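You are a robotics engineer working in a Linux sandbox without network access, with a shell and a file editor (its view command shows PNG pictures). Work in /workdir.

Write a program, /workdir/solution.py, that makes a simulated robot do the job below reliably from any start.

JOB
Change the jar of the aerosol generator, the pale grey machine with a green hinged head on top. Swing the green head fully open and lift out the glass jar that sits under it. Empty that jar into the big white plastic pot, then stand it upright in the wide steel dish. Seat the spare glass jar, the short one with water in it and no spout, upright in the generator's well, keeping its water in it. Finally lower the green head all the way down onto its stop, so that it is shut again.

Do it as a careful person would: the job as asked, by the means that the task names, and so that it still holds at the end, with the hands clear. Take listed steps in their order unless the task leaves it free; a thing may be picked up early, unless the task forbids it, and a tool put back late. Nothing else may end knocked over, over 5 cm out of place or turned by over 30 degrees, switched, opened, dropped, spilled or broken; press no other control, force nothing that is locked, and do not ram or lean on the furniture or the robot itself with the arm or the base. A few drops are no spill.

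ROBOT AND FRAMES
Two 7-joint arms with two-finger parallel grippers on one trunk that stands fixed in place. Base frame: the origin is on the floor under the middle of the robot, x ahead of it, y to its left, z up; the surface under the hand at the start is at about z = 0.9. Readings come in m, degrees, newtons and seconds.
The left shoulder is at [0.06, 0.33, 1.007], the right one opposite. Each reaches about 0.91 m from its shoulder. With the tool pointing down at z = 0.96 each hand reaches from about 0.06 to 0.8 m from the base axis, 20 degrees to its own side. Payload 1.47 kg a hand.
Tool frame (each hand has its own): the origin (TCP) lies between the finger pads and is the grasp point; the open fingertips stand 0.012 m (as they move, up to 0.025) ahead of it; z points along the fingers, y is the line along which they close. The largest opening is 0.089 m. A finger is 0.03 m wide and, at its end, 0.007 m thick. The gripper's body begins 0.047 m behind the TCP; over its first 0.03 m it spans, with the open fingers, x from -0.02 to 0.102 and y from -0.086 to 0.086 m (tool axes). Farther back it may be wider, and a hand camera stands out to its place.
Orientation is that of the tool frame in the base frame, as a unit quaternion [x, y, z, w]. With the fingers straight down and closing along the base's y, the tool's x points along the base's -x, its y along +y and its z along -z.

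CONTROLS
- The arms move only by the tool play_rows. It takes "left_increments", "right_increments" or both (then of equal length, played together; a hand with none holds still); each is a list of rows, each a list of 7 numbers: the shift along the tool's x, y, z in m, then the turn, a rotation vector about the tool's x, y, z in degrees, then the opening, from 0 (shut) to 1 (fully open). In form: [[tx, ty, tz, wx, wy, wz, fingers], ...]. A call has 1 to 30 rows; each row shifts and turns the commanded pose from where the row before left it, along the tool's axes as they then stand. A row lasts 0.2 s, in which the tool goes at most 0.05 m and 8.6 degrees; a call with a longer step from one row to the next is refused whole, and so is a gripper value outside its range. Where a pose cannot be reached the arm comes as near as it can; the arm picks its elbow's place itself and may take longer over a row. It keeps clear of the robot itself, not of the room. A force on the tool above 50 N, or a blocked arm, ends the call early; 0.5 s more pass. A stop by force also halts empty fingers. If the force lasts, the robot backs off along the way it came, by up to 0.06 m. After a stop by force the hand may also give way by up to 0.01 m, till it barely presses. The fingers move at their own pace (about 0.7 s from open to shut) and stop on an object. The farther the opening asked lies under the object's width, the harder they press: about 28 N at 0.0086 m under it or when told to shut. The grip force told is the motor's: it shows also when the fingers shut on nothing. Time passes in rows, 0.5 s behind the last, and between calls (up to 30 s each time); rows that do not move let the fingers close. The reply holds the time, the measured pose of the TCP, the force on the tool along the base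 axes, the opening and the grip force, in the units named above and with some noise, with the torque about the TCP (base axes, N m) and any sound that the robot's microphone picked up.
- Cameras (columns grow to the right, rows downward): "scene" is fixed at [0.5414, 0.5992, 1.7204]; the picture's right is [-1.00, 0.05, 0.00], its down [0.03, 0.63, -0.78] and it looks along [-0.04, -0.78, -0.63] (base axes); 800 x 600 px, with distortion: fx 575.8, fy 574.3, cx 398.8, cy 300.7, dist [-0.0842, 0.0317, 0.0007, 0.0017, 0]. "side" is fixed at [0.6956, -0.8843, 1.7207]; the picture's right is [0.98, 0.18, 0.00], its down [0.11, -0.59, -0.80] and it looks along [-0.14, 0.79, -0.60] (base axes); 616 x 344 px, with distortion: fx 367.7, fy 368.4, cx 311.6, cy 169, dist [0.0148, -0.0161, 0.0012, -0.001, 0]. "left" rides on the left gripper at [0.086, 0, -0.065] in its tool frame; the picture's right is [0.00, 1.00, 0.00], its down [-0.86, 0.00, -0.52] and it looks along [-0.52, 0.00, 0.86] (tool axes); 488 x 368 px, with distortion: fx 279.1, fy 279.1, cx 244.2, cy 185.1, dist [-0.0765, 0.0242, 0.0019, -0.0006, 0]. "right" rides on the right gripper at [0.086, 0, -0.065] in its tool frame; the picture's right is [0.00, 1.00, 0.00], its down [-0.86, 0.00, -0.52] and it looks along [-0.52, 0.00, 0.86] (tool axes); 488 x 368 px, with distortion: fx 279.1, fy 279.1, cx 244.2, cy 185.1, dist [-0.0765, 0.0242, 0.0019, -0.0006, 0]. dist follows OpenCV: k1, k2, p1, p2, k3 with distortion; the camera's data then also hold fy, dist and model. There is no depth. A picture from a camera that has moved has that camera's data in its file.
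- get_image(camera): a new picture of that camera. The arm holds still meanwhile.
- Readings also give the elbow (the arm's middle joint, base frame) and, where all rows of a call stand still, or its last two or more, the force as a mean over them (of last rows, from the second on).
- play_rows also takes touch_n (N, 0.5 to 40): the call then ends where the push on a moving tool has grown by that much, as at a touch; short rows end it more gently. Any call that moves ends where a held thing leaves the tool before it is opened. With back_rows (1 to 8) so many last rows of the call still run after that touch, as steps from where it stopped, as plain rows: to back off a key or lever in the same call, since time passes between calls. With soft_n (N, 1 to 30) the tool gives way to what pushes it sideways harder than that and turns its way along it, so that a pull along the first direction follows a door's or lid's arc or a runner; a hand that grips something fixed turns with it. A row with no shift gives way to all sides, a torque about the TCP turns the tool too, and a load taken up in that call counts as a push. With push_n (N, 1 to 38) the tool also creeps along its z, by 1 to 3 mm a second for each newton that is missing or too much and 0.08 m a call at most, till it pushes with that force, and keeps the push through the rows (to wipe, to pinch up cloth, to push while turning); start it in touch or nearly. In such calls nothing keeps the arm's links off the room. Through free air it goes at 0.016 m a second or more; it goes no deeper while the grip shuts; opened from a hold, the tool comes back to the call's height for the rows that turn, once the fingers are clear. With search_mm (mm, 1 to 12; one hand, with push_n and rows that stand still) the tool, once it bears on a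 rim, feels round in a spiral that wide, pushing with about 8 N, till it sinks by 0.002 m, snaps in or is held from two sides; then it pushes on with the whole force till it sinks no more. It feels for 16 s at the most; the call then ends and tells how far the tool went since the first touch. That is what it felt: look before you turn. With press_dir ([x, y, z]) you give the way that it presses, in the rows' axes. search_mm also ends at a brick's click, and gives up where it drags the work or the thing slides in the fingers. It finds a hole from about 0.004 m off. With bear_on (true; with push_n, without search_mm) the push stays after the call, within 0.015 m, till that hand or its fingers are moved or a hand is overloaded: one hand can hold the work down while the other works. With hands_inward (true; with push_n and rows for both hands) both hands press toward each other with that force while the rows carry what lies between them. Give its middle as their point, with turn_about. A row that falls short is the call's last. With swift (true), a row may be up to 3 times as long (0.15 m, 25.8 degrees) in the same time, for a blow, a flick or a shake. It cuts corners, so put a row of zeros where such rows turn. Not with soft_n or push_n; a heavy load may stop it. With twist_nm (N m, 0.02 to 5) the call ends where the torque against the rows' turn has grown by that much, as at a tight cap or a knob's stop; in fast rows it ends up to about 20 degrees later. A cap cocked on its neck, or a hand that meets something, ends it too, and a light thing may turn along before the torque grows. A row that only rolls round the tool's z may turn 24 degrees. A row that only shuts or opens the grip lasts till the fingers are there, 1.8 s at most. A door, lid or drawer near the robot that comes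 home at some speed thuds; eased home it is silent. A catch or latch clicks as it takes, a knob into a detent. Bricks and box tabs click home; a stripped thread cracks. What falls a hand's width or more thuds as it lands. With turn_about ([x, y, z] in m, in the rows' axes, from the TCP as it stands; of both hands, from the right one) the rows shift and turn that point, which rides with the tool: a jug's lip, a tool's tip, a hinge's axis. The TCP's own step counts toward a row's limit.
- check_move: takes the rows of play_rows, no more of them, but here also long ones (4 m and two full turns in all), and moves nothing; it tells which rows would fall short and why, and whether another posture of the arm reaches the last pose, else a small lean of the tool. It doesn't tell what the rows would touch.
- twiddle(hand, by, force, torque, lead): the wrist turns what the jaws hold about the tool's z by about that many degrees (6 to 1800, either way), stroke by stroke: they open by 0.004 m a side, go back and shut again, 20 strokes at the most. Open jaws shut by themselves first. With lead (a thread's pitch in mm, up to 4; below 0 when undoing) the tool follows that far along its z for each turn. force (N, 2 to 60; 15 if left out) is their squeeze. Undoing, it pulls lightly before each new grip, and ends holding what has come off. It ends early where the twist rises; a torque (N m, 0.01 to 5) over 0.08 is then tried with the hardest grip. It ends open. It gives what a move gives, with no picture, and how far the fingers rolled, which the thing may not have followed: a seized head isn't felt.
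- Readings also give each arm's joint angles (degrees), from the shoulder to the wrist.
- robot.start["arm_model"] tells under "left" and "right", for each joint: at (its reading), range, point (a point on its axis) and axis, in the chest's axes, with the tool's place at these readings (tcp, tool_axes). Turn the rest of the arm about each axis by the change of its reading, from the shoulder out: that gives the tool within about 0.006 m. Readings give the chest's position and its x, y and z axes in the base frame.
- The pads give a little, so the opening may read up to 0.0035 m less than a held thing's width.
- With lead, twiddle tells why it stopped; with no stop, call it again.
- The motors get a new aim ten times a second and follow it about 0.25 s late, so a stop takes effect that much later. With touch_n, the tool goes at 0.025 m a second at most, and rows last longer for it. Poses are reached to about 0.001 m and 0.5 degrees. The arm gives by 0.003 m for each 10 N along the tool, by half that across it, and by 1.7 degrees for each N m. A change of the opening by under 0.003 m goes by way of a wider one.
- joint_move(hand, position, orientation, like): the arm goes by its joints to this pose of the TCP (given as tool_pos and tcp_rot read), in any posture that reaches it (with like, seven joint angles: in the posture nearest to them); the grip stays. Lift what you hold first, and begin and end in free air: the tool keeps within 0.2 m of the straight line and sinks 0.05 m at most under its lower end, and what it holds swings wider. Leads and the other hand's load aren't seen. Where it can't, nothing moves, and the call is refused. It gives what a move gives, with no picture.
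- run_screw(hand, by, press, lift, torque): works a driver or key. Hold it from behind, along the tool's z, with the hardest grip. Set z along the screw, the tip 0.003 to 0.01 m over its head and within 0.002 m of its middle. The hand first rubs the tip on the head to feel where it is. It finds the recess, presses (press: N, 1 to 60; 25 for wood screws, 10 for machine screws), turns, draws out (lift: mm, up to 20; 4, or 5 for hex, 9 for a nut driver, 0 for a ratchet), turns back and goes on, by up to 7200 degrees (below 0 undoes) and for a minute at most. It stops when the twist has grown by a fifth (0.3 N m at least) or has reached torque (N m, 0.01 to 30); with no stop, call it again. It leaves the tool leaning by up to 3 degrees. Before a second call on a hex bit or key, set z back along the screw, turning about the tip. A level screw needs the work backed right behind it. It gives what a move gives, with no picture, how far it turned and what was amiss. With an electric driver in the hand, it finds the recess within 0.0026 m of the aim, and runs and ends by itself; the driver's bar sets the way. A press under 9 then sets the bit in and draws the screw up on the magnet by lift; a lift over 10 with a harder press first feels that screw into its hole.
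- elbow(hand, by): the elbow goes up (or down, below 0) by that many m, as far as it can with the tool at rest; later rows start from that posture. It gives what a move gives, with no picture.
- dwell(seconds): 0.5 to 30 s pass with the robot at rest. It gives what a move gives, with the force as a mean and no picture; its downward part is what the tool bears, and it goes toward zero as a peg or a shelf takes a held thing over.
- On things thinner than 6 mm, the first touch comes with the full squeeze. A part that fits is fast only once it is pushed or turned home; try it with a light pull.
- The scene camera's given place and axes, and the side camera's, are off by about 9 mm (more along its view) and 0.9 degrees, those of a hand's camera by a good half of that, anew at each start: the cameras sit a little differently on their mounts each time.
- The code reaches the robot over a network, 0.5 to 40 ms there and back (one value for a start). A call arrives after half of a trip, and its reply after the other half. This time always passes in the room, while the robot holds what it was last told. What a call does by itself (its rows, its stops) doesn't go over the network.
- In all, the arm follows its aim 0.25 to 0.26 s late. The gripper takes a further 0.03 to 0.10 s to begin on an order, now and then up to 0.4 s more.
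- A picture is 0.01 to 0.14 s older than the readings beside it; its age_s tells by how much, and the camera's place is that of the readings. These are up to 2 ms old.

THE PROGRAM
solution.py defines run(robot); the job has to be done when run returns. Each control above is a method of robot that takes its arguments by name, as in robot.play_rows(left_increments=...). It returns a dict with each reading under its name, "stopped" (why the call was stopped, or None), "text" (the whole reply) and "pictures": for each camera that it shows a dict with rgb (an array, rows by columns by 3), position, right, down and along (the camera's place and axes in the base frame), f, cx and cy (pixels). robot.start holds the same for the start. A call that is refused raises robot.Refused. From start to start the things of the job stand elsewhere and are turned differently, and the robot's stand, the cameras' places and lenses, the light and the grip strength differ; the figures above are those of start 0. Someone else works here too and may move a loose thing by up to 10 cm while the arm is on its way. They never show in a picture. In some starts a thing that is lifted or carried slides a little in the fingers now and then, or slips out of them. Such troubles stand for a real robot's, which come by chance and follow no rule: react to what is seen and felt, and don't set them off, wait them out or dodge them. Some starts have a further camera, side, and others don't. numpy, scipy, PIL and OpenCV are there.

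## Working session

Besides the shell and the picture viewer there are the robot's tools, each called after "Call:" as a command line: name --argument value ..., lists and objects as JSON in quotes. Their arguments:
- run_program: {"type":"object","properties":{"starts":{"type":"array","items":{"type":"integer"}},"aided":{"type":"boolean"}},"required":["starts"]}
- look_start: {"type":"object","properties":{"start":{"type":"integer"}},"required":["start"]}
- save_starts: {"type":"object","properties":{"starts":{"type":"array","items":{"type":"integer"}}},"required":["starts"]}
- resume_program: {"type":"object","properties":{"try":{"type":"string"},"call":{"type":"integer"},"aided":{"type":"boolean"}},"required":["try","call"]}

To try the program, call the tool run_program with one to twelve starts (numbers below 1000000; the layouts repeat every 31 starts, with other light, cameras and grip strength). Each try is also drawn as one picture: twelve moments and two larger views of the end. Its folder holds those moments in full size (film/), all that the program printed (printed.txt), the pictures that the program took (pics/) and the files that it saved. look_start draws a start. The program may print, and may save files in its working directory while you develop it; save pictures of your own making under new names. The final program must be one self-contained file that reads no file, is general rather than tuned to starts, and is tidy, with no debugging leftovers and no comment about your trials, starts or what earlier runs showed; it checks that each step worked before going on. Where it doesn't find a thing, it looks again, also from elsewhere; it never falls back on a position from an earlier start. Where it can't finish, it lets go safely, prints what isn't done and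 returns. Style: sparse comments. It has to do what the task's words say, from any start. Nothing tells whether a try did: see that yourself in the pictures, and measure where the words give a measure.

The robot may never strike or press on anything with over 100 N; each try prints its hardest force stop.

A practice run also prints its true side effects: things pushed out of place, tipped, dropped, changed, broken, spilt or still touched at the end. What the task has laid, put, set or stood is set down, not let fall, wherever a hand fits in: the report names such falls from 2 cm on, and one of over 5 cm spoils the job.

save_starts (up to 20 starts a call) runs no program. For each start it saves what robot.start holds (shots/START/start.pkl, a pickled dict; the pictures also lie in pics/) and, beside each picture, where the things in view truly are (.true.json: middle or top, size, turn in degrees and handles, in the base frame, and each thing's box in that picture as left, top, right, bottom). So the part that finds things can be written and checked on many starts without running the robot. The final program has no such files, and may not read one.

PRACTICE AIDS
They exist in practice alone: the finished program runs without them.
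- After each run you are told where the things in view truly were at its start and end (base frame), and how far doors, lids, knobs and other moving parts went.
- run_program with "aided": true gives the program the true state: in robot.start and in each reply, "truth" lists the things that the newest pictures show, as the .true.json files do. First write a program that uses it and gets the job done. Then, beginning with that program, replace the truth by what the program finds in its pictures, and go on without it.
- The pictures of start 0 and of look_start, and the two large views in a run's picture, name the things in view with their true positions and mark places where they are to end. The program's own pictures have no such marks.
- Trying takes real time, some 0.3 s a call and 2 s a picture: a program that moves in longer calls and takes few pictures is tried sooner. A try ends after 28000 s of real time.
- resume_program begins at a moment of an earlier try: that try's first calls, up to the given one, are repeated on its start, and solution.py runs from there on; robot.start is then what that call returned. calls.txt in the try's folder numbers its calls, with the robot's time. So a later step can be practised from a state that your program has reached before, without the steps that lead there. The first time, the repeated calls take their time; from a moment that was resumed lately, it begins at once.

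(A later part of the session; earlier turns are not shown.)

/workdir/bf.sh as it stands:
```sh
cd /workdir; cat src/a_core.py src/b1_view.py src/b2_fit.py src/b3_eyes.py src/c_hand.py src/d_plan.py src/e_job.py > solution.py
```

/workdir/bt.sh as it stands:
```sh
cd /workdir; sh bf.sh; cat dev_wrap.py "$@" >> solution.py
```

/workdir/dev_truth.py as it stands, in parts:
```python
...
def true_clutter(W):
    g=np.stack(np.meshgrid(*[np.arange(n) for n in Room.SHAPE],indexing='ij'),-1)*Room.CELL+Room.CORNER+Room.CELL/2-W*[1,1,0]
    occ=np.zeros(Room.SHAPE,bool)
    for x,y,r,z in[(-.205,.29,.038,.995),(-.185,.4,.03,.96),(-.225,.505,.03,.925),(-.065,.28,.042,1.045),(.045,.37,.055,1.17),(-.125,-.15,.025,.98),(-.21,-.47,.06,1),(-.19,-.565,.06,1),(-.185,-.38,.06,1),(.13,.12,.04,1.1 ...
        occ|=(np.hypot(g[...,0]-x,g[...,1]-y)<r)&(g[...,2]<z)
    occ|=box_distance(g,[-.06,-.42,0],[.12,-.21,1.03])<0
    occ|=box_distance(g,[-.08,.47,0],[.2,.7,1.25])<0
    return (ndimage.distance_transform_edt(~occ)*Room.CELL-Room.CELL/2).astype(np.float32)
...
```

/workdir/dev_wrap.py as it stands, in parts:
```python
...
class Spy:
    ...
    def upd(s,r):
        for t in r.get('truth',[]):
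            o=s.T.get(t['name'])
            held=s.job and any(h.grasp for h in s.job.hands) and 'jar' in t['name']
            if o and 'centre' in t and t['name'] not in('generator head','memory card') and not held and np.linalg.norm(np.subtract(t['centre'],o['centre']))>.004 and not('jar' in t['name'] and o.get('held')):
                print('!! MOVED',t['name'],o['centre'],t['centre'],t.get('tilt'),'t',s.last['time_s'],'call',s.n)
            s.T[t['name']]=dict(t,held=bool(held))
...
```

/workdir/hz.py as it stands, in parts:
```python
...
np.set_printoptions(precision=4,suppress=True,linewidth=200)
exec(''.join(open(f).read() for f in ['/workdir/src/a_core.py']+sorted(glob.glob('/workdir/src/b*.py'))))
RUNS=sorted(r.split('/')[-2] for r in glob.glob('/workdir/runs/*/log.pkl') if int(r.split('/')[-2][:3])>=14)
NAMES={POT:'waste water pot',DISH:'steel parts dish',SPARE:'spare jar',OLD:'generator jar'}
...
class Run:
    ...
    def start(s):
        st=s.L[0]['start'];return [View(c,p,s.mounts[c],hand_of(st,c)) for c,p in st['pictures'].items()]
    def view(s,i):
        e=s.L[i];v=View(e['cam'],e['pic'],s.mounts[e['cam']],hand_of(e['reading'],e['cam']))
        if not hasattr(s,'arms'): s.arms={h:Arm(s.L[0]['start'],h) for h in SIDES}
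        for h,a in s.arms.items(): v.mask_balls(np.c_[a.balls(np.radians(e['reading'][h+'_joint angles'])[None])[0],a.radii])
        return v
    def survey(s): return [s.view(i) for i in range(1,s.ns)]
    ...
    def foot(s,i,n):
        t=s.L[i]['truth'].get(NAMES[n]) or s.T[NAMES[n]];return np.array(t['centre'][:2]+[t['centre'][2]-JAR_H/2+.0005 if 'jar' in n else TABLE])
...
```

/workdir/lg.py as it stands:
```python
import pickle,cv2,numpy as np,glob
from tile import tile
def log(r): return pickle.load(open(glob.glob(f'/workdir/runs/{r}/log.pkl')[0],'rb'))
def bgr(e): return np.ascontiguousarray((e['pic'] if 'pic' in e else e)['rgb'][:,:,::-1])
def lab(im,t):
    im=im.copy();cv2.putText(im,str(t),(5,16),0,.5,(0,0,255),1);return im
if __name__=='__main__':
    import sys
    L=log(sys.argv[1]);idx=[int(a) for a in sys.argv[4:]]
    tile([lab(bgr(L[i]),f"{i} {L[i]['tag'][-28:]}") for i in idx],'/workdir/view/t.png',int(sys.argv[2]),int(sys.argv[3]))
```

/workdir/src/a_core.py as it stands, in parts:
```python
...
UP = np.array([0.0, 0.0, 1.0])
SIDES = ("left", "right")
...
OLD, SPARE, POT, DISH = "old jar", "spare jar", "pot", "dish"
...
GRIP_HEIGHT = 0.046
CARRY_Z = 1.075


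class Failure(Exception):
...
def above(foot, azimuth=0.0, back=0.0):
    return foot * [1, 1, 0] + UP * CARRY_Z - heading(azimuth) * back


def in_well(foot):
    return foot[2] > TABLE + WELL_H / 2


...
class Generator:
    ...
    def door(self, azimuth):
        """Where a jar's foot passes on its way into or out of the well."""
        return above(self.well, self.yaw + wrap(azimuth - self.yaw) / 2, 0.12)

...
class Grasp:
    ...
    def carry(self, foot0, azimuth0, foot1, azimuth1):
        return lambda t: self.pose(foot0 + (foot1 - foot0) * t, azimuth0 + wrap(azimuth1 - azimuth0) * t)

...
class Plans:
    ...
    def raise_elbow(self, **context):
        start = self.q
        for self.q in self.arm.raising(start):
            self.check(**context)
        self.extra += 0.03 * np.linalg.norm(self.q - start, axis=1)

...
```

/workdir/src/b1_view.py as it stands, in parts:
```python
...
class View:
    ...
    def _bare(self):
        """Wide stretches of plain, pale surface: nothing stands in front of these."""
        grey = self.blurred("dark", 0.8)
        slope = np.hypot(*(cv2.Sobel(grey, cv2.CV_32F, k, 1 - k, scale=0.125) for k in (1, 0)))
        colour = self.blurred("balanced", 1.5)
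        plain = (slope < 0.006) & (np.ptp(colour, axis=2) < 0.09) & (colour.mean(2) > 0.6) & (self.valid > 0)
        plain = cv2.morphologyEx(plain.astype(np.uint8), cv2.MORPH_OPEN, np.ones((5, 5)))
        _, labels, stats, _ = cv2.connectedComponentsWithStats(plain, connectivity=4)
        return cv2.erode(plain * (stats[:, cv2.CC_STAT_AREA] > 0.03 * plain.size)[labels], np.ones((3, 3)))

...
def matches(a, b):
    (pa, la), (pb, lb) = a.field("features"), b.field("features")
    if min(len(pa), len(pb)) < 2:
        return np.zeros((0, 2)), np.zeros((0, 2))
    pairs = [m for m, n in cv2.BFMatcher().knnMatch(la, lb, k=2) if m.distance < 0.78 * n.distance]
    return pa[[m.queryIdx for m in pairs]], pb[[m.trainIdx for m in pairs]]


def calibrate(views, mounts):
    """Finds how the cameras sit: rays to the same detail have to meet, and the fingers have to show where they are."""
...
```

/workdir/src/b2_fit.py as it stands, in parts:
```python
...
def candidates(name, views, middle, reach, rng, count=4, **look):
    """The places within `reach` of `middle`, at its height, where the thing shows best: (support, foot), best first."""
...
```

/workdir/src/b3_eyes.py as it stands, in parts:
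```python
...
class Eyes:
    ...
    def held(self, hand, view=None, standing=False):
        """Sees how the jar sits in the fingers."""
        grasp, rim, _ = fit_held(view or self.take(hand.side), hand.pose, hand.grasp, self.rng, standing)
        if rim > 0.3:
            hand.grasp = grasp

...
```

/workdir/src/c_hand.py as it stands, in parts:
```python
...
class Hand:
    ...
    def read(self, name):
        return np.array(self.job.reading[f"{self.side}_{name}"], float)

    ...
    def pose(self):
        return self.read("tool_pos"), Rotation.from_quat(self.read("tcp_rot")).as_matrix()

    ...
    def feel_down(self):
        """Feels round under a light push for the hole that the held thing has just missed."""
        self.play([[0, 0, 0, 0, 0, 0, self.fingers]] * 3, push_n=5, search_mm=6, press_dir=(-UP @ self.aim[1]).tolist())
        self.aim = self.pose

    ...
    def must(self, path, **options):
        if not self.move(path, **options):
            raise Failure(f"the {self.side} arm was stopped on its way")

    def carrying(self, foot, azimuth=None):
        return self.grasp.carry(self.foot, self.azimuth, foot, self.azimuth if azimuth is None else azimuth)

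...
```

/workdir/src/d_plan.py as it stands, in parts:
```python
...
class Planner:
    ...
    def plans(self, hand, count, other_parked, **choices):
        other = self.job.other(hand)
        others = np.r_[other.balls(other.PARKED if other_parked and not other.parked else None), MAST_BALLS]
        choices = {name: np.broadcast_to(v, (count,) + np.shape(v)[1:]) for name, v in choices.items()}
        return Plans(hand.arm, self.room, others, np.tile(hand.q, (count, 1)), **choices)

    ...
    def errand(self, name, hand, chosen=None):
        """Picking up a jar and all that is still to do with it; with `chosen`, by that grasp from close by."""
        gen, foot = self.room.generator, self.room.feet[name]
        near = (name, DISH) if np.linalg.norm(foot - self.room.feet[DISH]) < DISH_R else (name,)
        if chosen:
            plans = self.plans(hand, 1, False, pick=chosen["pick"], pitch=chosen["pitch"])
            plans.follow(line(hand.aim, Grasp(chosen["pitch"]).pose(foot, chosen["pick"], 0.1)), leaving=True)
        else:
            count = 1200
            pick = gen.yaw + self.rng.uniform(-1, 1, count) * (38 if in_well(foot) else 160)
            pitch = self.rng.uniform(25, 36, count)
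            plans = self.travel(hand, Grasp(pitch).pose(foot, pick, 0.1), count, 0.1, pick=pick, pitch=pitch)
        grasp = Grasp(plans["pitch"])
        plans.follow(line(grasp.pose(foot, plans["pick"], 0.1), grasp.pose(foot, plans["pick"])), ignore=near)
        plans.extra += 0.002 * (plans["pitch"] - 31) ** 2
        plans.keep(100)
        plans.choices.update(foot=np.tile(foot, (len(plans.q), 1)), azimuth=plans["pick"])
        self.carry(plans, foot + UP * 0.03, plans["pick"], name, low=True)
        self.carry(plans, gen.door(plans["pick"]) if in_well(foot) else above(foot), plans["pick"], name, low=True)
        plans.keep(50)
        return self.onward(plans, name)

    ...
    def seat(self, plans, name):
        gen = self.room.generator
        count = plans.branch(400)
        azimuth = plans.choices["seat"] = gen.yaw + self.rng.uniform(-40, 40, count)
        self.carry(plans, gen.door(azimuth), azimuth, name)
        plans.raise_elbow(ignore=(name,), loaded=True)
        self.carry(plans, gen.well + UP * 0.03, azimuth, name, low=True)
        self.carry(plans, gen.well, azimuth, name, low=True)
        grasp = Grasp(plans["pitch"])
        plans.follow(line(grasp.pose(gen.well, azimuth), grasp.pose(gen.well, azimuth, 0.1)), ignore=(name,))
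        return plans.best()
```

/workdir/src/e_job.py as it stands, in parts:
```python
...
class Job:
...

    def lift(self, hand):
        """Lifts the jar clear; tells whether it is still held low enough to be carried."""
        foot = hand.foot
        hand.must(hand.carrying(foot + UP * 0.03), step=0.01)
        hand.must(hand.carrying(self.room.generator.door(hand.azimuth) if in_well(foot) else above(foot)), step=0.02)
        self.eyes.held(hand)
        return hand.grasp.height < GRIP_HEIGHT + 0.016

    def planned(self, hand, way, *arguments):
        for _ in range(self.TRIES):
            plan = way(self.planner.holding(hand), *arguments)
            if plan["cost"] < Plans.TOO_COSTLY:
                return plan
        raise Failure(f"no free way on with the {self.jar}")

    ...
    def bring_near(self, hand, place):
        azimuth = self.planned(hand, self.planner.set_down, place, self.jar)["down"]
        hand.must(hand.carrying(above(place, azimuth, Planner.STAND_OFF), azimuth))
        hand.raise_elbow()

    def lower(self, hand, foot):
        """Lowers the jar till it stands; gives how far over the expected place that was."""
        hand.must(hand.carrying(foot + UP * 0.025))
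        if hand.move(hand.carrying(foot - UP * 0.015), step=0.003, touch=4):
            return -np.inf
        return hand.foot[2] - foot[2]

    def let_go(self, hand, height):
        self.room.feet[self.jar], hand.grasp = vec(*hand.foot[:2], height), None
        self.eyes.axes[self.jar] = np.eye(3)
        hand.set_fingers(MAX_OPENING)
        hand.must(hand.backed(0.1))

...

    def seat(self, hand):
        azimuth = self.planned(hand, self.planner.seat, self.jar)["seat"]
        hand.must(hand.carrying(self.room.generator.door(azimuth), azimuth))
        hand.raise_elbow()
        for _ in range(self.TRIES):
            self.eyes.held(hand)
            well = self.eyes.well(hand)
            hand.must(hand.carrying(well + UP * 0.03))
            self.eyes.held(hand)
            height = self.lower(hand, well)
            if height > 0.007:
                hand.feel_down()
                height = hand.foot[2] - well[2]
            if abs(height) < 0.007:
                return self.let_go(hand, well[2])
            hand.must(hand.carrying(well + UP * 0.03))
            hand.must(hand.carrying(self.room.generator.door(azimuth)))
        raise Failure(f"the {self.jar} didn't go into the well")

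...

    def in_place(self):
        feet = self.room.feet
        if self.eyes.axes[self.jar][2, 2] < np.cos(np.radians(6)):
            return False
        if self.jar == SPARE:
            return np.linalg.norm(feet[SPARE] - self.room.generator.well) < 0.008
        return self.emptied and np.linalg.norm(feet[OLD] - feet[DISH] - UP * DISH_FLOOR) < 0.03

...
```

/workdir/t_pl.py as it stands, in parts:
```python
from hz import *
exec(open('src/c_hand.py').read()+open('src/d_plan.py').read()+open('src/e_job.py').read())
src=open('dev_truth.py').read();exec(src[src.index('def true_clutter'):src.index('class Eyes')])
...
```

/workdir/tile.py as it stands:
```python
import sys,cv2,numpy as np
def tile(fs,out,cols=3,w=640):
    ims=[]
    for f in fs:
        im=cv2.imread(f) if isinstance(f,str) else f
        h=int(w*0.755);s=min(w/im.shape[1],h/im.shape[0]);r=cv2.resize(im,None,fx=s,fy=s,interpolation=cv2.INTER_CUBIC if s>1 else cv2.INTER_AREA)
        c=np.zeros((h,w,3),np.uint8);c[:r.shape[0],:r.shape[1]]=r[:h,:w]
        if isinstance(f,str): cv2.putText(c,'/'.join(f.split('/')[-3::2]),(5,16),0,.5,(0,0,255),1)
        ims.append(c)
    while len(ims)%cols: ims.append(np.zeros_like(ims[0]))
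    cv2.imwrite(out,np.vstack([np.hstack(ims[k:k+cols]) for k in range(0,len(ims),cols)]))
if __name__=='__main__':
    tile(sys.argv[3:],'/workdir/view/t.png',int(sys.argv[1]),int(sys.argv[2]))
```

```bash
cd /workdir && sed -i 's/colour = self.blurred("balanced", 1.5)/colour = cv2.GaussianBlur(self.field("balanced"), (0, 0), 1.5)/' src/b1_view.py && cat > t_cmp.py <<'EOF'
from hz import *
for r in sys.argv[1:]:
    A=Run(r,True);R=Run(r,False);t=time.time();V=R.start()+R.survey();calibrate(V,R.mounts)
    print(r,len(V),'t %.0f'%(time.time()-t),*['%s %s %s'%(c[:2],((R.mounts[c]-A.mounts[c])[:3]*1e3).round(1),np.degrees((R.mounts[c]-A.mounts[c])[3:]).round(2)) for c in R.mounts],flush=True)
EOF
(python t_cmp.py 021_start10 021_start11 021_start14 020_start1 017_start0 > /tmp/a.txt & python t_cmp.py 021_start15 021_start16 021_start17 020_start5 017_start22 > /tmp/b.txt; wait); cat /tmp/a.txt /tmp/b.txt
```

```text
021_start10 14 t 17 sc [-0.5  1.6  1.5] [ 0.04  0.01 -0.09] ri [-0. -0.  0.] [-0.    0.01  0.01] le [ 0. -0. -0.] [-0.   -0.01  0.01] si [-6.3  1.6  3.2] [ 0.01  0.32 -0.29]
021_start11 14 t 19 sc [ 9.6 -9.1 -3.8] [-0.28 -0.3   0.55] ri [-0. -0.  0.] [-0.02  0.01  0.01] le [ 0.  0. -0.] [ 0.   -0.    0.01] si [  0.9 -10.8  -6.3] [-0.43 -0.06 -0.04]
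021_start14 14 t 19 sc [-0.5  0.8  0.5] [0.03 0.02 0.01] ri [ 0. -0. -0.] [-0.   -0.    0.01] le [0. 0. 0.] [ 0. -0. -0.] si [ 1.7  2.9 -1. ] [ 0.08 -0.06 -0.02]
020_start1 14 t 19 sc [-7.1  5.6  3.4] [ 0.24  0.33 -0.32] ri [ 0. -0.  0.] [-0.   -0.    0.01] le [-0. -0.  0.] [-0.    0.01 -0.  ] si [-4.2  9.4  3.9] [ 0.38  0.19 -0.16]
017_start0 14 t 19 sc [ 3.1 -0.   3.7] [ 0.01 -0.14 -0.01] ri [ 0. -0.  0.] [-0.    0.    0.01] le [-0. -0. -0.] [ 0.  0. -0.] si [ 2.1 -6.9 -3. ] [-0.63  0.23  0.58]
021_start15 14 t 18 sc [ 1.  -1.  -0.1] [-0.04 -0.03  0.01] ri [ 0. -0.  0.] [-0. -0. -0.] le [-0.2  0.4 -0.2] [0.04 0.03 0.  ] si [-1.2  1.9  3. ] [ 0.07  0.05 -0.06]
021_start16 14 t 19 sc [-12.   -0.   -0.9] [-0.    0.56 -0.34] ri [ 0.  0. -0.] [ 0.   -0.01  0.  ] le [-0.1 -0.   0.1] [-0.02  0.02 -0.02] si [2.8 2.8 1.6] [ 0.09 -0.11 -0.05]
021_start17 14 t 18 sc [-3.7 -2.5  1.8] [-0.1   0.12 -0.09] ri [-0.  0.  0.] [ 0.  0. -0.] le [-0.   0.1 -0. ] [0.01 0.   0.  ] si [-2.4  7.2  0.3] [ 0.36  0.07 -0.3 ]
020_start5 14 t 18 sc [ 1.9 -0.9 -0.7] [-0.04 -0.1  -0.02] ri [-0. -0.  0.] [-0.01  0.01 -0.01] le [0.1 0.  0. ] [ 0.01 -0.01  0.03] si [3.5 0.5 1.2] [ 0.02 -0.16  0.1 ]
017_start22 14 t 19 sc [-0.8 -8.  -0.4] [-0.33  0.08  0.21] ri [ 0.1 -0.   0. ] [-0.01 -0.01  0.03] le [ 0.1 -0.1  0. ] [-0.02 -0.04  0.03] si [-11.5   7.2   1. ] [ 0.19  0.36 -0.42]
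```

```bash
cd /workdir && cat > t_fix.py <<'EOF'
from hz import *
rng=np.random.default_rng(0)
for r in sys.argv[1:]:
    A=Run(r,True);R=Run(r,False);V=R.start()+R.survey();calibrate(V,R.mounts);Z=Run(r,False);o=[]
    for i in range(1,R.ns):
        c=R.L[i]['cam']
        if c in SIDES: continue
        nm=sum(len(matches(R.view(i),v)[0]) for v in V[-3:])
        for tag,X in(('none',Z),('old',A),('new',R)):
            v=X.view(i);e=[]
            for n in(POT,DISH):
                f=R.foot(R.ns-1,n);s,p=candidates(n,[v],f,(.02,.02),rng,1)[0];e.append('%3.0f'%(np.linalg.norm(p-f)*1e3))
            o.append('%s %s%s'%(c[:2] if tag=='none' else '',tag,''.join(e)))
    print(r,*o,flush=True)
EOF
(python t_fix.py 021_start10 021_start11 021_start14 020_start1 017_start0 > /tmp/a.txt & python t_fix.py 021_start15 021_start16 021_start17 020_start5 017_start22 > /tmp/b.txt; wait); cat /tmp/a.txt /tmp/b.txt
```

```text
021_start10 sc none 24 25  old  1 37  new  1 32 si none  8 11  old  3  3  new  2  0
021_start11 sc none 21 22  old  1 23  new  2 34 si none  6  4  old  1  2  new  2 16
021_start14 sc none  8 13  old  5  2  new  5  2 si none 23 27  old  1  2  new  2  1
020_start1 sc none 13 26  old  2  5  new  1  3 si none 12 19  old  8 18  new  8 19
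017_start0 sc none  7 20  old  1 19  new  2 17 si none  6 10  old  2  3  new  4  9
021_start15 sc none 35 20  old  2 15  new  2 14 si none 12 15  old  0  2  new  1  2
021_start16 sc none 22 10  old  3 14  new  5 14 si none  6  5  old  2  2  new  1  2
021_start17 sc none 34 27  old  1 20  new  1 20 si none 13 14  old  2  4  new  1  2
020_start5 sc none 12  6  old  1 13  new  1 13 si none  8  8  old  1  3  new  1  3
017_start22 sc none 16 30  old  1  1  new  1  2 si none 24 12  old  2 10  new  2 12
```

```bash
cd /workdir && python - <<'EOF'
p='dev_wrap.py';s=open(p).read()
s=s.replace("not in('generator head','memory card')","not in('generator head','memory card','lab bottle')")
open(p,'w').write(s)
EOF
sh bt.sh; cat > memmon.sh <<'EOF'
while true; do echo "$(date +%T) $(free -m | awk '/Mem/{print $3,$7}') $(ps -eo rss,comm --sort=-rss | awk '$2~/python/{printf "%d ",$1/1024}')"; sleep 5; done > /tmp/mem.log
EOF
nohup setsid sh memmon.sh >/dev/null 2>&1 &
sleep 1
```

```text
(no output)
```

Call:
run_program --starts '[8,18,12,2,4,9]' --aided true

```text
start 8: the program ran to its end; ended at 462 s after 243 calls; force stops 0; side effects: none; picture: runs/022_start8/film.png
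truly, at the start (base frame, m): generator head middle [0.724, -0.04, 1.091], turned to -0.0 degrees (shut 0.0, open 100.0); generator jar middle [0.705, -0.04, 1.039], turned -90.0 degrees; waste water pot middle [0.233, -0.448, 0.965], turned -3.0 degrees; steel parts dish middle [0.251, 0.062, 0.921], turned 95.0 degrees; spare jar middle [0.535, 0.117, 0.939], turned -167.0 degrees; well of the generator top [0.705, -0.04, 1.0], turned -90.0 degrees
truly, at the end (base frame, m): generator head middle [0.724, -0.04, 1.091], turned to -0.0 degrees (shut 0.0, open 100.0); generator jar middle [0.252, 0.062, 0.953], turned -22.0 degrees; waste water pot middle [0.233, -0.448, 0.965], turned -3.0 degrees; steel parts dish middle [0.251, 0.062, 0.921], turned 95.0 degrees; spare jar middle [0.706, -0.04, 1.039], turned 162.0 degrees; well of the generator top [0.705, -0.04, 1.0], turned -90.0 degrees
truly, parts that move: generator head turns from 0 (shut) to 100 (open) degrees: -0 at the start, -0 to 100 on the way, -0 at the end; cleaner spray trigger turns from 0 (shut) to 20 (open) degrees: -0 at the start, -0 to -0 on the way, -0 at the end; generator switch turns from -12 (shut) to 12 (open) degrees: -12 at the start, -12 to -12 on the way, -12 at the end; fan speed dial turns from -120 (shut) to 120 (open) degrees: -120 at the start, -120 to -120 on the way, -120 at the end; fan switch turns from -12 (shut) to 12 (open) degrees: -12 at the start, -12 to -12 on the way, -12 at the end; lab balance side door slides from 0 (shut) to 108 (open) mm: 0 at the start, 0 to 0 on the way, 0 at the end
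  held 100 [-7.0, -4.9, -25.2] h 90 tilt 1/52
  held 103 [-8.3, -1.8, -19.3] h 84 tilt -1/53
  held 106 [-8.7, -1.6, -19.8] h 86 tilt -12/48
  lower 109 5.0 mm
  held 148 [0.4, 0.9, -0.3] h 43 tilt 2/5
!! MOVED spare jar [0.535, 0.117, 0.939] [0.534, 0.121, 0.939] 0 t 389.8 call 197
  lower 210 3.5 mm
cpu 96 pics 57

start 18: the program ran to its end; ended at 326 s after 186 calls; force stops 0; side effects: none; picture: runs/022_start18/film.png
truly, at the start (base frame, m): generator head middle [0.774, 0.06, 1.091], turned to -0.0 degrees (shut 0.0, open 100.0); generator jar middle [0.755, 0.06, 1.039], turned -90.0 degrees; waste water pot middle [0.382, -0.394, 0.965], turned -12.0 degrees; steel parts dish middle [0.378, -0.132, 0.921], turned 121.0 degrees; spare jar middle [0.302, 0.25, 0.939], turned 23.0 degrees; well of the generator top [0.755, 0.06, 1.0], turned -90.0 degrees; absolute filter middle [0.545, -0.41, 0.95], turned -86.0 degrees; clogged filter middle [0.57, -0.32, 0.95], turned -77.0 degrees; memory card middle [0.53, -0.23, 0.902], turned -78.0 degrees; coarse filter middle [0.565, -0.505, 0.95], turned -99.0 degrees
truly, at the end (base frame, m): generator head middle [0.774, 0.06, 1.091], turned to -0.0 degrees (shut 0.0, open 100.0); generator jar middle [0.379, -0.134, 0.953], turned -124.0 degrees; waste water pot middle [0.382, -0.394, 0.965], turned -12.0 degrees; steel parts dish middle [0.378, -0.132, 0.921], turned 121.0 degrees; spare jar middle [0.755, 0.061, 1.039], turned -15.0 degrees; well of the generator top [0.755, 0.06, 1.0], turned -90.0 degrees
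truly, parts that move: generator head turns from 0 (shut) to 100 (open) degrees: -0 at the start, -0 to 100 on the way, -0 at the end; cleaner spray trigger turns from 0 (shut) to 20 (open) degrees: -0 at the start, -0 to -0 on the way, -0 at the end; generator switch turns from -12 (shut) to 12 (open) degrees: -12 at the start, -12 to -12 on the way, -12 at the end; fan speed dial turns from -120 (shut) to 120 (open) degrees: -120 at the start, -120 to -120 on the way, -120 at the end; fan switch turns from -12 (shut) to 12 (open) degrees: -12 at the start, -12 to -12 on the way, -12 at the end; lab balance side door slides from 0 (shut) to 108 (open) mm: 0 at the start, 0 to 0 on the way, 0 at the end
cpu 62 pics 44

start 12: the program ran to its end; ended at 327 s after 186 calls; force stops 0; side effects: none; picture: runs/022_start12/film.png
truly, at the start (base frame, m): generator head middle [0.824, 0.16, 1.091], turned to -0.0 degrees (shut 0.0, open 100.0); generator jar middle [0.805, 0.16, 1.039], turned -90.0 degrees; waste water pot middle [0.338, -0.129, 0.965], turned 99.0 degrees; steel parts dish middle [0.348, 0.171, 0.921], turned 157.0 degrees; spare jar middle [0.576, 0.358, 0.939], turned 94.0 degrees; well of the generator top [0.805, 0.16, 1.0], turned -90.0 degrees; absolute filter middle [0.595, -0.31, 0.95], turned -86.0 degrees; coarse filter middle [0.615, -0.405, 0.95], turned -99.0 degrees; clogged filter middle [0.62, -0.22, 0.95], turned -77.0 degrees
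truly, at the end (base frame, m): generator head middle [0.824, 0.16, 1.091], turned to -0.0 degrees (shut 0.0, open 100.0); generator jar middle [0.344, 0.168, 0.953], turned 139.0 degrees; waste water pot middle [0.338, -0.129, 0.965], turned 99.0 degrees; steel parts dish middle [0.348, 0.171, 0.921], turned 157.0 degrees; spare jar middle [0.806, 0.159, 1.039], turned 67.0 degrees; well of the generator top [0.805, 0.16, 1.0], turned -90.0 degrees
truly, parts that move: generator head turns from 0 (shut) to 100 (open) degrees: -0 at the start, -0 to 100 on the way, -0 at the end; cleaner spray trigger turns from 0 (shut) to 20 (open) degrees: -0 at the start, -0 to -0 on the way, -0 at the end; generator switch turns from -12 (shut) to 12 (open) degrees: -12 at the start, -12 to -12 on the way, -12 at the end; fan speed dial turns from -120 (shut) to 120 (open) degrees: -120 at the start, -120 to -120 on the way, -120 at the end; fan switch turns from -12 (shut) to 12 (open) degrees: -12 at the start, -12 to -12 on the way, -12 at the end
  held 116 [1.4, 1.2, -0.9] h 51 tilt 0/5
  held 121 [1.3, 1.8, -1.2] h 52 tilt -1/6
cpu 52 pics 44

start 2: the program ran to its end; ended at 311 s after 186 calls; force stops 0; side effects: none; picture: runs/022_start2/film.png
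truly, at the start (base frame, m): generator head middle [0.824, 0.16, 1.091], turned to -0.0 degrees (shut 0.0, open 100.0); generator jar middle [0.805, 0.16, 1.039], turned -90.0 degrees; waste water pot middle [0.361, -0.141, 0.965], turned -137.0 degrees; steel parts dish middle [0.411, 0.093, 0.921], turned -99.0 degrees; spare jar middle [0.536, 0.336, 0.939], turned -131.0 degrees; well of the generator top [0.805, 0.16, 1.0], turned -90.0 degrees; absolute filter middle [0.595, -0.31, 0.95], turned -86.0 degrees; coarse filter middle [0.615, -0.405, 0.95], turned -99.0 degrees; clogged filter middle [0.62, -0.22, 0.95], turned -77.0 degrees
truly, at the end (base frame, m): generator head middle [0.824, 0.16, 1.091], turned to -0.0 degrees (shut 0.0, open 100.0); generator jar middle [0.411, 0.097, 0.953], turned -68.0 degrees; waste water pot middle [0.361, -0.141, 0.965], turned -137.0 degrees; steel parts dish middle [0.411, 0.093, 0.921], turned -99.0 degrees; spare jar middle [0.806, 0.162, 1.039], turned -161.0 degrees; well of the generator top [0.805, 0.16, 1.0], turned -90.0 degrees
truly, parts that move: generator head turns from 0 (shut) to 100 (open) degrees: -0 at the start, -0 to 100 on the way, -0 at the end; cleaner spray trigger turns from 0 (shut) to 20 (open) degrees: -0 at the start, -0 to -0 on the way, -0 at the end; generator switch turns from -12 (shut) to 12 (open) degrees: -12 at the start, -12 to -12 on the way, -12 at the end; fan speed dial turns from -120 (shut) to 120 (open) degrees: -120 at the start, -120 to -120 on the way, -120 at the end; fan switch turns from -12 (shut) to 12 (open) degrees: -12 at the start, -12 to -12 on the way, -12 at the end
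cpu 51 pics 44

start 4: the program ran to its end; ended at 344 s after 186 calls; force stops 0; side effects: none; picture: runs/022_start4/film.png
truly, at the start (base frame, m): generator head middle [0.724, -0.04, 1.091], turned to -0.0 degrees (shut 0.0, open 100.0); generator jar middle [0.705, -0.04, 1.039], turned -90.0 degrees; waste water pot middle [0.278, -0.476, 0.965], turned 105.0 degrees; steel parts dish middle [0.269, -0.053, 0.921], turned -10.0 degrees; spare jar middle [0.549, 0.13, 0.939], turned -25.0 degrees; well of the generator top [0.705, -0.04, 1.0], turned -90.0 degrees; cleaner spray trigger middle [0.713, 0.33, 1.125], turned to -0.0 degrees (shut 0.0, open 20.0); beaker middle [0.5, 0.25, 0.947], turned -90.0 degrees; salt pot middle [0.52, 0.36, 0.93], turned -90.0 degrees; weighing dish middle [0.48, 0.465, 0.912], turned -90.0 degrees; flask of salt water middle [0.64, 0.24, 0.972], turned -90.0 degrees; lab balance tare button middle [0.661, 0.48, 0.961], slid to -0.0 (shut 0.0, open 0.002); lab balance side door middle [0.78, 0.439, 1.092], slid to 0.0 (shut 0.0, open 0.108); cleaner spray middle [0.75, 0.33, 1.035], turned 0.0 degrees; stirring spoon middle [0.54, 0.61, 0.907], turned -83.0 degrees
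truly, at the end (base frame, m): generator head middle [0.724, -0.04, 1.091], turned to -0.0 degrees (shut 0.0, open 100.0); generator jar middle [0.268, -0.049, 0.953], turned -42.0 degrees; waste water pot middle [0.278, -0.476, 0.965], turned 105.0 degrees; steel parts dish middle [0.269, -0.053, 0.921], turned -10.0 degrees; spare jar middle [0.705, -0.039, 1.039], turned -56.0 degrees; well of the generator top [0.705, -0.04, 1.0], turned -90.0 degrees
truly, parts that move: generator head turns from 0 (shut) to 100 (open) degrees: -0 at the start, -0 to 100 on the way, -0 at the end; cleaner spray trigger turns from 0 (shut) to 20 (open) degrees: -0 at the start, -0 to -0 on the way, -0 at the end; lab balance tare button slides from 0 (shut) to 2 (open) mm: -0 at the start, -0 to -0 on the way, -0 at the end; lab balance side door slides from 0 (shut) to 108 (open) mm: 0 at the start, 0 to 0 on the way, 0 at the end; generator switch turns from -12 (shut) to 12 (open) degrees: -12 at the start, -12 to -12 on the way, -12 at the end; fan speed dial turns from -120 (shut) to 120 (open) degrees: -120 at the start, -120 to -120 on the way, -120 at the end; fan switch turns from -12 (shut) to 12 (open) degrees: -12 at the start, -12 to -12 on the way, -12 at the end; second drawer slides from 0 (shut) to 475 (open) mm: 0 at the start, 0 to 0 on the way, 0 at the end
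cpu 63 pics 44

start 9: the program ran to its end; ended at 336 s after 187 calls; force stops 0; side effects: none; picture: runs/022_start9/film.png
truly, at the start (base frame, m): generator head middle [0.774, 0.11, 1.091], turned to -0.0 degrees (shut 0.0, open 100.0); generator jar middle [0.755, 0.11, 1.039], turned -90.0 degrees; waste water pot middle [0.402, -0.241, 0.965], turned -108.0 degrees; steel parts dish middle [0.324, 0.129, 0.921], turned -143.0 degrees; spare jar middle [0.464, 0.51, 0.939], turned 96.0 degrees; well of the generator top [0.755, 0.11, 1.0], turned -90.0 degrees; absolute filter middle [0.545, -0.36, 0.95], turned -86.0 degrees; clogged filter middle [0.57, -0.27, 0.95], turned -77.0 degrees; coarse filter middle [0.565, -0.455, 0.95], turned -99.0 degrees; memory card middle [0.53, -0.18, 0.902], turned -78.0 degrees
truly, at the end (base frame, m): generator head middle [0.774, 0.11, 1.091], turned to -0.0 degrees (shut 0.0, open 100.0); generator jar middle [0.322, 0.128, 0.953], turned 114.0 degrees; waste water pot middle [0.402, -0.241, 0.965], turned -108.0 degrees; steel parts dish middle [0.324, 0.129, 0.921], turned -143.0 degrees; spare jar middle [0.757, 0.11, 1.039], turned 106.0 degrees; well of the generator top [0.755, 0.11, 1.0], turned -90.0 degrees
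truly, parts that move: generator head turns from 0 (shut) to 100 (open) degrees: -0 at the start, -0 to 100 on the way, -0 at the end; cleaner spray trigger turns from 0 (shut) to 20 (open) degrees: -0 at the start, -0 to -0 on the way, -0 at the end; fan speed dial turns from -120 (shut) to 120 (open) degrees: -120 at the start, -120 to -120 on the way, -120 at the end; fan switch turns from -12 (shut) to 12 (open) degrees: -12 at the start, -12 to -12 on the way, -12 at the end; generator switch turns from -12 (shut) to 12 (open) degrees: -12 at the start, -12 to -12 on the way, -12 at the end; lab balance tare button slides from 0 (shut) to 2 (open) mm: -0 at the start, -0 to -0 on the way, -0 at the end; lab oven heat dial turns from 0 (shut) to 270 (open) degrees: 0 at the start, 0 to 0 on the way, 0 at the end; lab balance side door slides from 0 (shut) to 108 (open) mm: 0 at the start, 0 to 0 on the way, 0 at the end
  lower 153 14.4 mm
 * 154 handle.seat.feel_down t 281.3 l [0.7533, 0.1115, 1.0457] op 0.0675 stopped in row 3 (left hand): it sank and bears again, or is held from two  ['the left tool went since the first touch: [-0.0001, 0.0009, -0.0147]']
cpu 64 pics 44
```

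```bash
cd /workdir && sort -k2 -n -r /tmp/mem.log | head -3; tail -2 /tmp/mem.log; cat lg.py; python - <<'EOF'
from lg import log
L=log('022_start8')
for i,e in enumerate(L[1:],1):
    t=e['truth'].get('generator jar',{})
    if 90<e['n']<152: print(i,e['n'],e['tag'],e['cam'],e['reading']['time_s'],e['reading'][e['cam']+'_opening'] if e['cam'] in('left','right') else '',t.get('centre'),t.get('tilt'),'generator jar' in e['seen'])
EOF
```

```text
import pickle,cv2,numpy as np,glob
from tile import tile
def log(r): return pickle.load(open(glob.glob(f'/workdir/runs/{r}/log.pkl')[0],'rb'))
def bgr(e): return np.ascontiguousarray((e['pic'] if 'pic' in e else e)['rgb'][:,:,::-1])
def lab(im,t):
    im=im.copy();cv2.putText(im,str(t),(5,16),0,.5,(0,0,255),1);return im
if __name__=='__main__':
    import sys
    L=log(sys.argv[1]);idx=[int(a) for a in sys.argv[4:]]
    tile([lab(bgr(L[i]),f"{i} {L[i]['tag'][-28:]}") for i in idx],'/workdir/view/t.png',int(sys.argv[2]),int(sys.argv[3]))
14 92 handle.take.close_in.look_for_jar.find.take right 192.6 0.0888 [0.705, -0.04, 1.039] 0 True
15 94 handle.take.close_in.look_for_jar.find.take right 196.6 0.0888 [0.705, -0.04, 1.039] 0 True
16 97 handle.take.close_in.held.take right 200.8 0.0669 [0.706, -0.042, 1.039] 0 True
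17 100 handle.lift.held.take right 205.4 0.0665 [0.601, -0.07, 1.092] 52 True
18 103 handle.put_back.seat.held.take right 210.4 0.0665 [0.597, -0.052, 1.137] 53 True
19 104 handle.put_back.seat.well.take right 210.4 0.0665 [0.596, -0.052, 1.137] 53 True
20 106 handle.put_back.seat.held.take right 213.0 0.0665 [0.712, -0.042, 1.082] 48 True
21 112 handle.look_for_jar.find.take right 221.5 0.0888 [0.703, -0.042, 1.039] 0 True
22 123 handle.take.close_in.look_for_jar.find.take right 262.2 0.0888 [0.703, -0.042, 1.039] 0 True
23 125 handle.take.close_in.look_for_jar.find.take right 266.0 0.0888 [0.703, -0.042, 1.039] 0 True
24 128 handle.take.close_in.held.take right 270.3 0.0676 [0.704, -0.043, 1.039] 0 True
25 131 handle.lift.held.take right 274.9 0.0674 [0.59, -0.072, 1.114] 0 True
26 134 handle.empty.still_there.find.take right 285.4 0.0674 [0.193, -0.566, 1.117] 1 True
27 135 handle.empty.still_there.find.take_fixed.take scene 285.4  [0.193, -0.566, 1.117] 1 True
28 136 handle.empty.still_there.find.take_fixed.take side 285.4  [0.193, -0.566, 1.117] 1 True
29 138 handle.empty.still_there.find.take right 287.8 0.0674 [0.196, -0.477, 1.096] 1 True
30 139 handle.empty.still_there.find.take_fixed.take scene 287.8  [0.196, -0.477, 1.096] 1 True
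31 140 handle.empty.still_there.find.take_fixed.take side 287.8  [0.196, -0.477, 1.096] 1 True
32 147 handle.empty.shows_water.take right 308.2 0.0664 [0.198, -0.468, 1.122] 5 True
33 148 handle.stand_in_dish.held.take right 308.2 0.0664 [0.198, -0.468, 1.122] 5 True
34 151 handle.stand_in_dish.still_there.find.take right 315.6 0.0664 [0.314, -0.005, 1.111] 3 Truesort: cannot read: /tmp/mem.log: No such file or directory
tail: cannot open '/tmp/mem.log' for reading: No such file or directory
```

```bash
cd /workdir && ps aux | grep -c memmon; which free ps awk; python lg.py 022_start8 3 488 16 17 18 19 20 21; sed -n 95,113p runs/022_start8/calls.txt
```

```text
1
/sbin/free
/sbin/ps
/bin/awk
95 199.2 s play_rows
96 200.8 s play_rows
97 200.8 s get_image
98 202.9 s play_rows
99 205.4 s play_rows
100 205.5 s get_image
101 208.4 s play_rows
102 210.4 s elbow
103 210.5 s get_image
104 210.8 s get_image
105 213.0 s play_rows
106 213.0 s get_image
107 214.3 s play_rows
108 216.9 s play_rows
109 218.0 s dwell
110 219.5 s play_rows
111 221.5 s play_rows
112 221.5 s get_image
113 223.3 s play_rows
```

View /workdir/view/t.png

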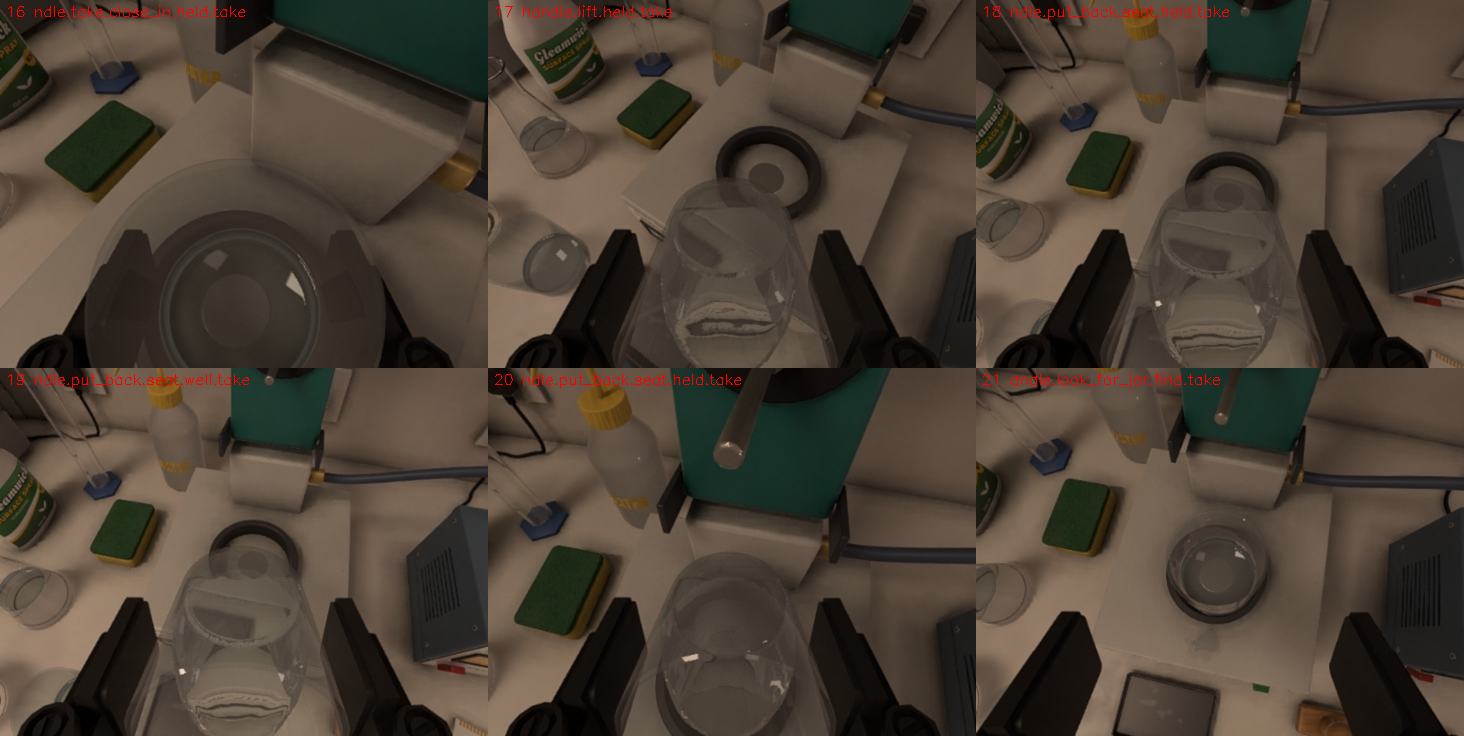

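```bash
cd /workdir && python - <<'EOF'
p='src/a_core.py';s=open(p).read()
s=s.replace("CARRY_Z = 1.075\n","CARRY_Z = 1.075\nCLEAR = 0.055\n")
open(p,'w').write(s)
p='src/d_plan.py';s=open(p).read()
s=s.replace("self.carry(plans, foot + UP * 0.03, plans[\"pick\"], name, low=True)","self.carry(plans, foot + UP * CLEAR, plans[\"pick\"], name, low=True)")
s=s.replace("gen.well + UP * 0.03","gen.well + UP * CLEAR")
open(p,'w').write(s)
p='src/e_job.py';s=open(p).read()
old=s[s.index('    def lift('):s.index('    def planned(')]
new='''    def lift(self, hand):
        """Lifts the jar clear; tells whether it is still held low enough to be carried."""
        foot = hand.foot
        for goal in (foot + UP * CLEAR, self.room.generator.door(hand.azimuth) if in_well(foot) else above(foot)):
            hand.must(hand.carrying(goal), step=0.015)
            self.eyes.held(hand)
            if hand.grasp.height > GRIP_HEIGHT + 0.016:
                return False
        return True

'''
s=s.replace(old,new)
old=s[s.index('    def seat('):s.index('    def in_place(')]
new='''    def bring_over_well(self, hand):
        azimuth = self.planned(hand, self.planner.seat, self.jar)["seat"]
        hand.must(hand.carrying(self.room.generator.door(azimuth), azimuth))
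        hand.raise_elbow()
        self.eyes.held(hand)
        hand.must(hand.carrying(self.eyes.well(hand) + UP * CLEAR))
        self.eyes.held(hand)

    def seat(self, hand):
        for _ in range(self.TRIES):
            if np.linalg.norm((hand.foot - self.room.generator.well)[:2]) > 0.01:
                self.bring_over_well(hand)
            well = self.room.generator.well
            height = self.lower(hand, well)
            if height > 0.007:
                hand.feel_down()
                height = hand.foot[2] - well[2]
            if abs(height) < 0.007:
                return self.let_go(hand, well[2])
            hand.must(hand.carrying(well + UP * CLEAR))
            hand.must(hand.carrying(self.room.generator.door(hand.azimuth)))
        raise Failure(f"the {self.jar} didn't go into the well")

    def put_back(self, hand):
        foot = self.room.feet[self.jar]
        if in_well(foot):
            return self.seat(hand)
        if np.linalg.norm((hand.foot - foot)[:2]) > 0.03:
            self.bring_near(hand, foot)
            hand.must(hand.carrying(above(foot)))
        self.lower(hand, foot)
        self.let_go(hand, foot[2])

'''
s=s.replace(old,new)
open(p,'w').write(s)
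EOF
cat t_pl.py; which setsid nohup
```

```text
from hz import *
exec(open('src/c_hand.py').read()+open('src/d_plan.py').read()+open('src/e_job.py').read())
src=open('dev_truth.py').read();exec(src[src.index('def true_clutter'):src.index('class Eyes')])
class Eyes:
    def __init__(s,j): pass
class Rb: pass
for r in sys.argv[1:] or RUNS:
    R=Run(r);rb=Rb();rb.start=R.L[0]['start'];j=Job(rb);j.reading=dict(rb.start);room=j.room;room.generator=g=Generator(R.W,0);o=[]
    for h in j.hands:
        j.reading[h.side+'_joint angles']=np.degrees(h.PARKED);p,rot=h.arm.pose(h.PARKED[None]);h.aim=p[0],rot[0];h.parked=True
    hands=[h for h in j.hands if np.linalg.norm((R.W-h.arm.shoulder)[:2])<.86]
    for mode in(0,1):
        room.feet={n:R.foot(R.ns-1,n) for n in NAMES};g.angle=0;j.emptied=False
        if mode: room.set_clutter(np.load(f'runs/{r}/heights.npy'))
        else: room.clutter=true_clutter(R.W)
        c=[min(j.planner.head(100,h)['cost'] for h in hands)];g.angle=100
        c.append(min(j.planner.errand(OLD,h)['cost'] for h in hands));room.feet[OLD]=room.feet[DISH]+UP*.014
        c.append(min(j.planner.errand(SPARE,h)['cost'] for h in hands));o.append(np.round(c,1))
    print(r[4:],*o,flush=True)
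/bin/nohupwhich: no setsid in (/usr/local/sbin:/usr/local/bin:/usr/sbin:/usr/bin:/sbin:/bin)
```

```bash
cd /workdir && cat > t_pl2.py <<'EOF'
import hz
from hz import *
exec(open('src/c_hand.py').read()+open('src/d_plan.py').read()+open('src/e_job.py').read())
src=open('dev_truth.py').read();exec(src[src.index('def true_clutter'):src.index('class Eyes')])
class Eyes:
    def __init__(s,j): pass
class Rb: pass
for r in sys.argv[1:] or RUNS:
    R=Run(r);rb=Rb();rb.start=R.L[0]['start'];j=Job(rb);j.reading=dict(rb.start);room=j.room;room.generator=g=Generator(R.W,0);o=[]
    for h in j.hands:
        j.reading[h.side+'_joint angles']=np.degrees(h.PARKED);p,rot=h.arm.pose(h.PARKED[None]);h.aim=p[0],rot[0];h.parked=True
    hands=[h for h in j.hands if np.linalg.norm((R.W-h.arm.shoulder)[:2])<.86]
    room.clutter=true_clutter(R.W)
    for CLEAR in(.03,.055):
        room.feet={n:R.foot(R.ns-1,n) for n in NAMES};g.angle=100;j.emptied=False;j.planner.rng=np.random.default_rng(0)
        c=[min(j.planner.errand(OLD,h)['cost'] for h in hands)];room.feet[OLD]=room.feet[DISH]+UP*.014
        c.append(min(j.planner.errand(SPARE,h)['cost'] for h in hands));o.append(np.round(c,1))
    print(r[4:],*o,flush=True)
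EOF
(python t_pl2.py 022_start8 022_start12 022_start2 022_start4 017_start29 > /tmp/a.txt & python t_pl2.py 022_start9 017_start22 016_start27 020_start5 021_start11 > /tmp/b.txt; wait); cat /tmp/a.txt /tmp/b.txt
```

```text
start8 [0.3 0.2] [0.3 0.2]
start12 [0.3 0.1] [0.2 0.1]
start2 [0.3 0.1] [0.2 0.1]
start4 [0.3 0.2] [0.3 0.2]
start29 [0.3 0.1] [0.3 0.1]
start9 [0.3 0.1] [0.3 0.1]
start22 [0.2 0.2] [0.2 0.2]
start27 [0.2 0.1] [0.3 0.1]
start5 [0.3 0.1] [0.3 0.1]
start11 [0.2 0.1] [0.2 0.1]
```

```bash
cd /workdir; sh bt.sh; nohup sh memmon.sh >/dev/null 2>&1 &
sleep 6; cat /tmp/mem.log
```

```text
16:33:42 332 3652 26 
16:33:47 333 3651 26 
```

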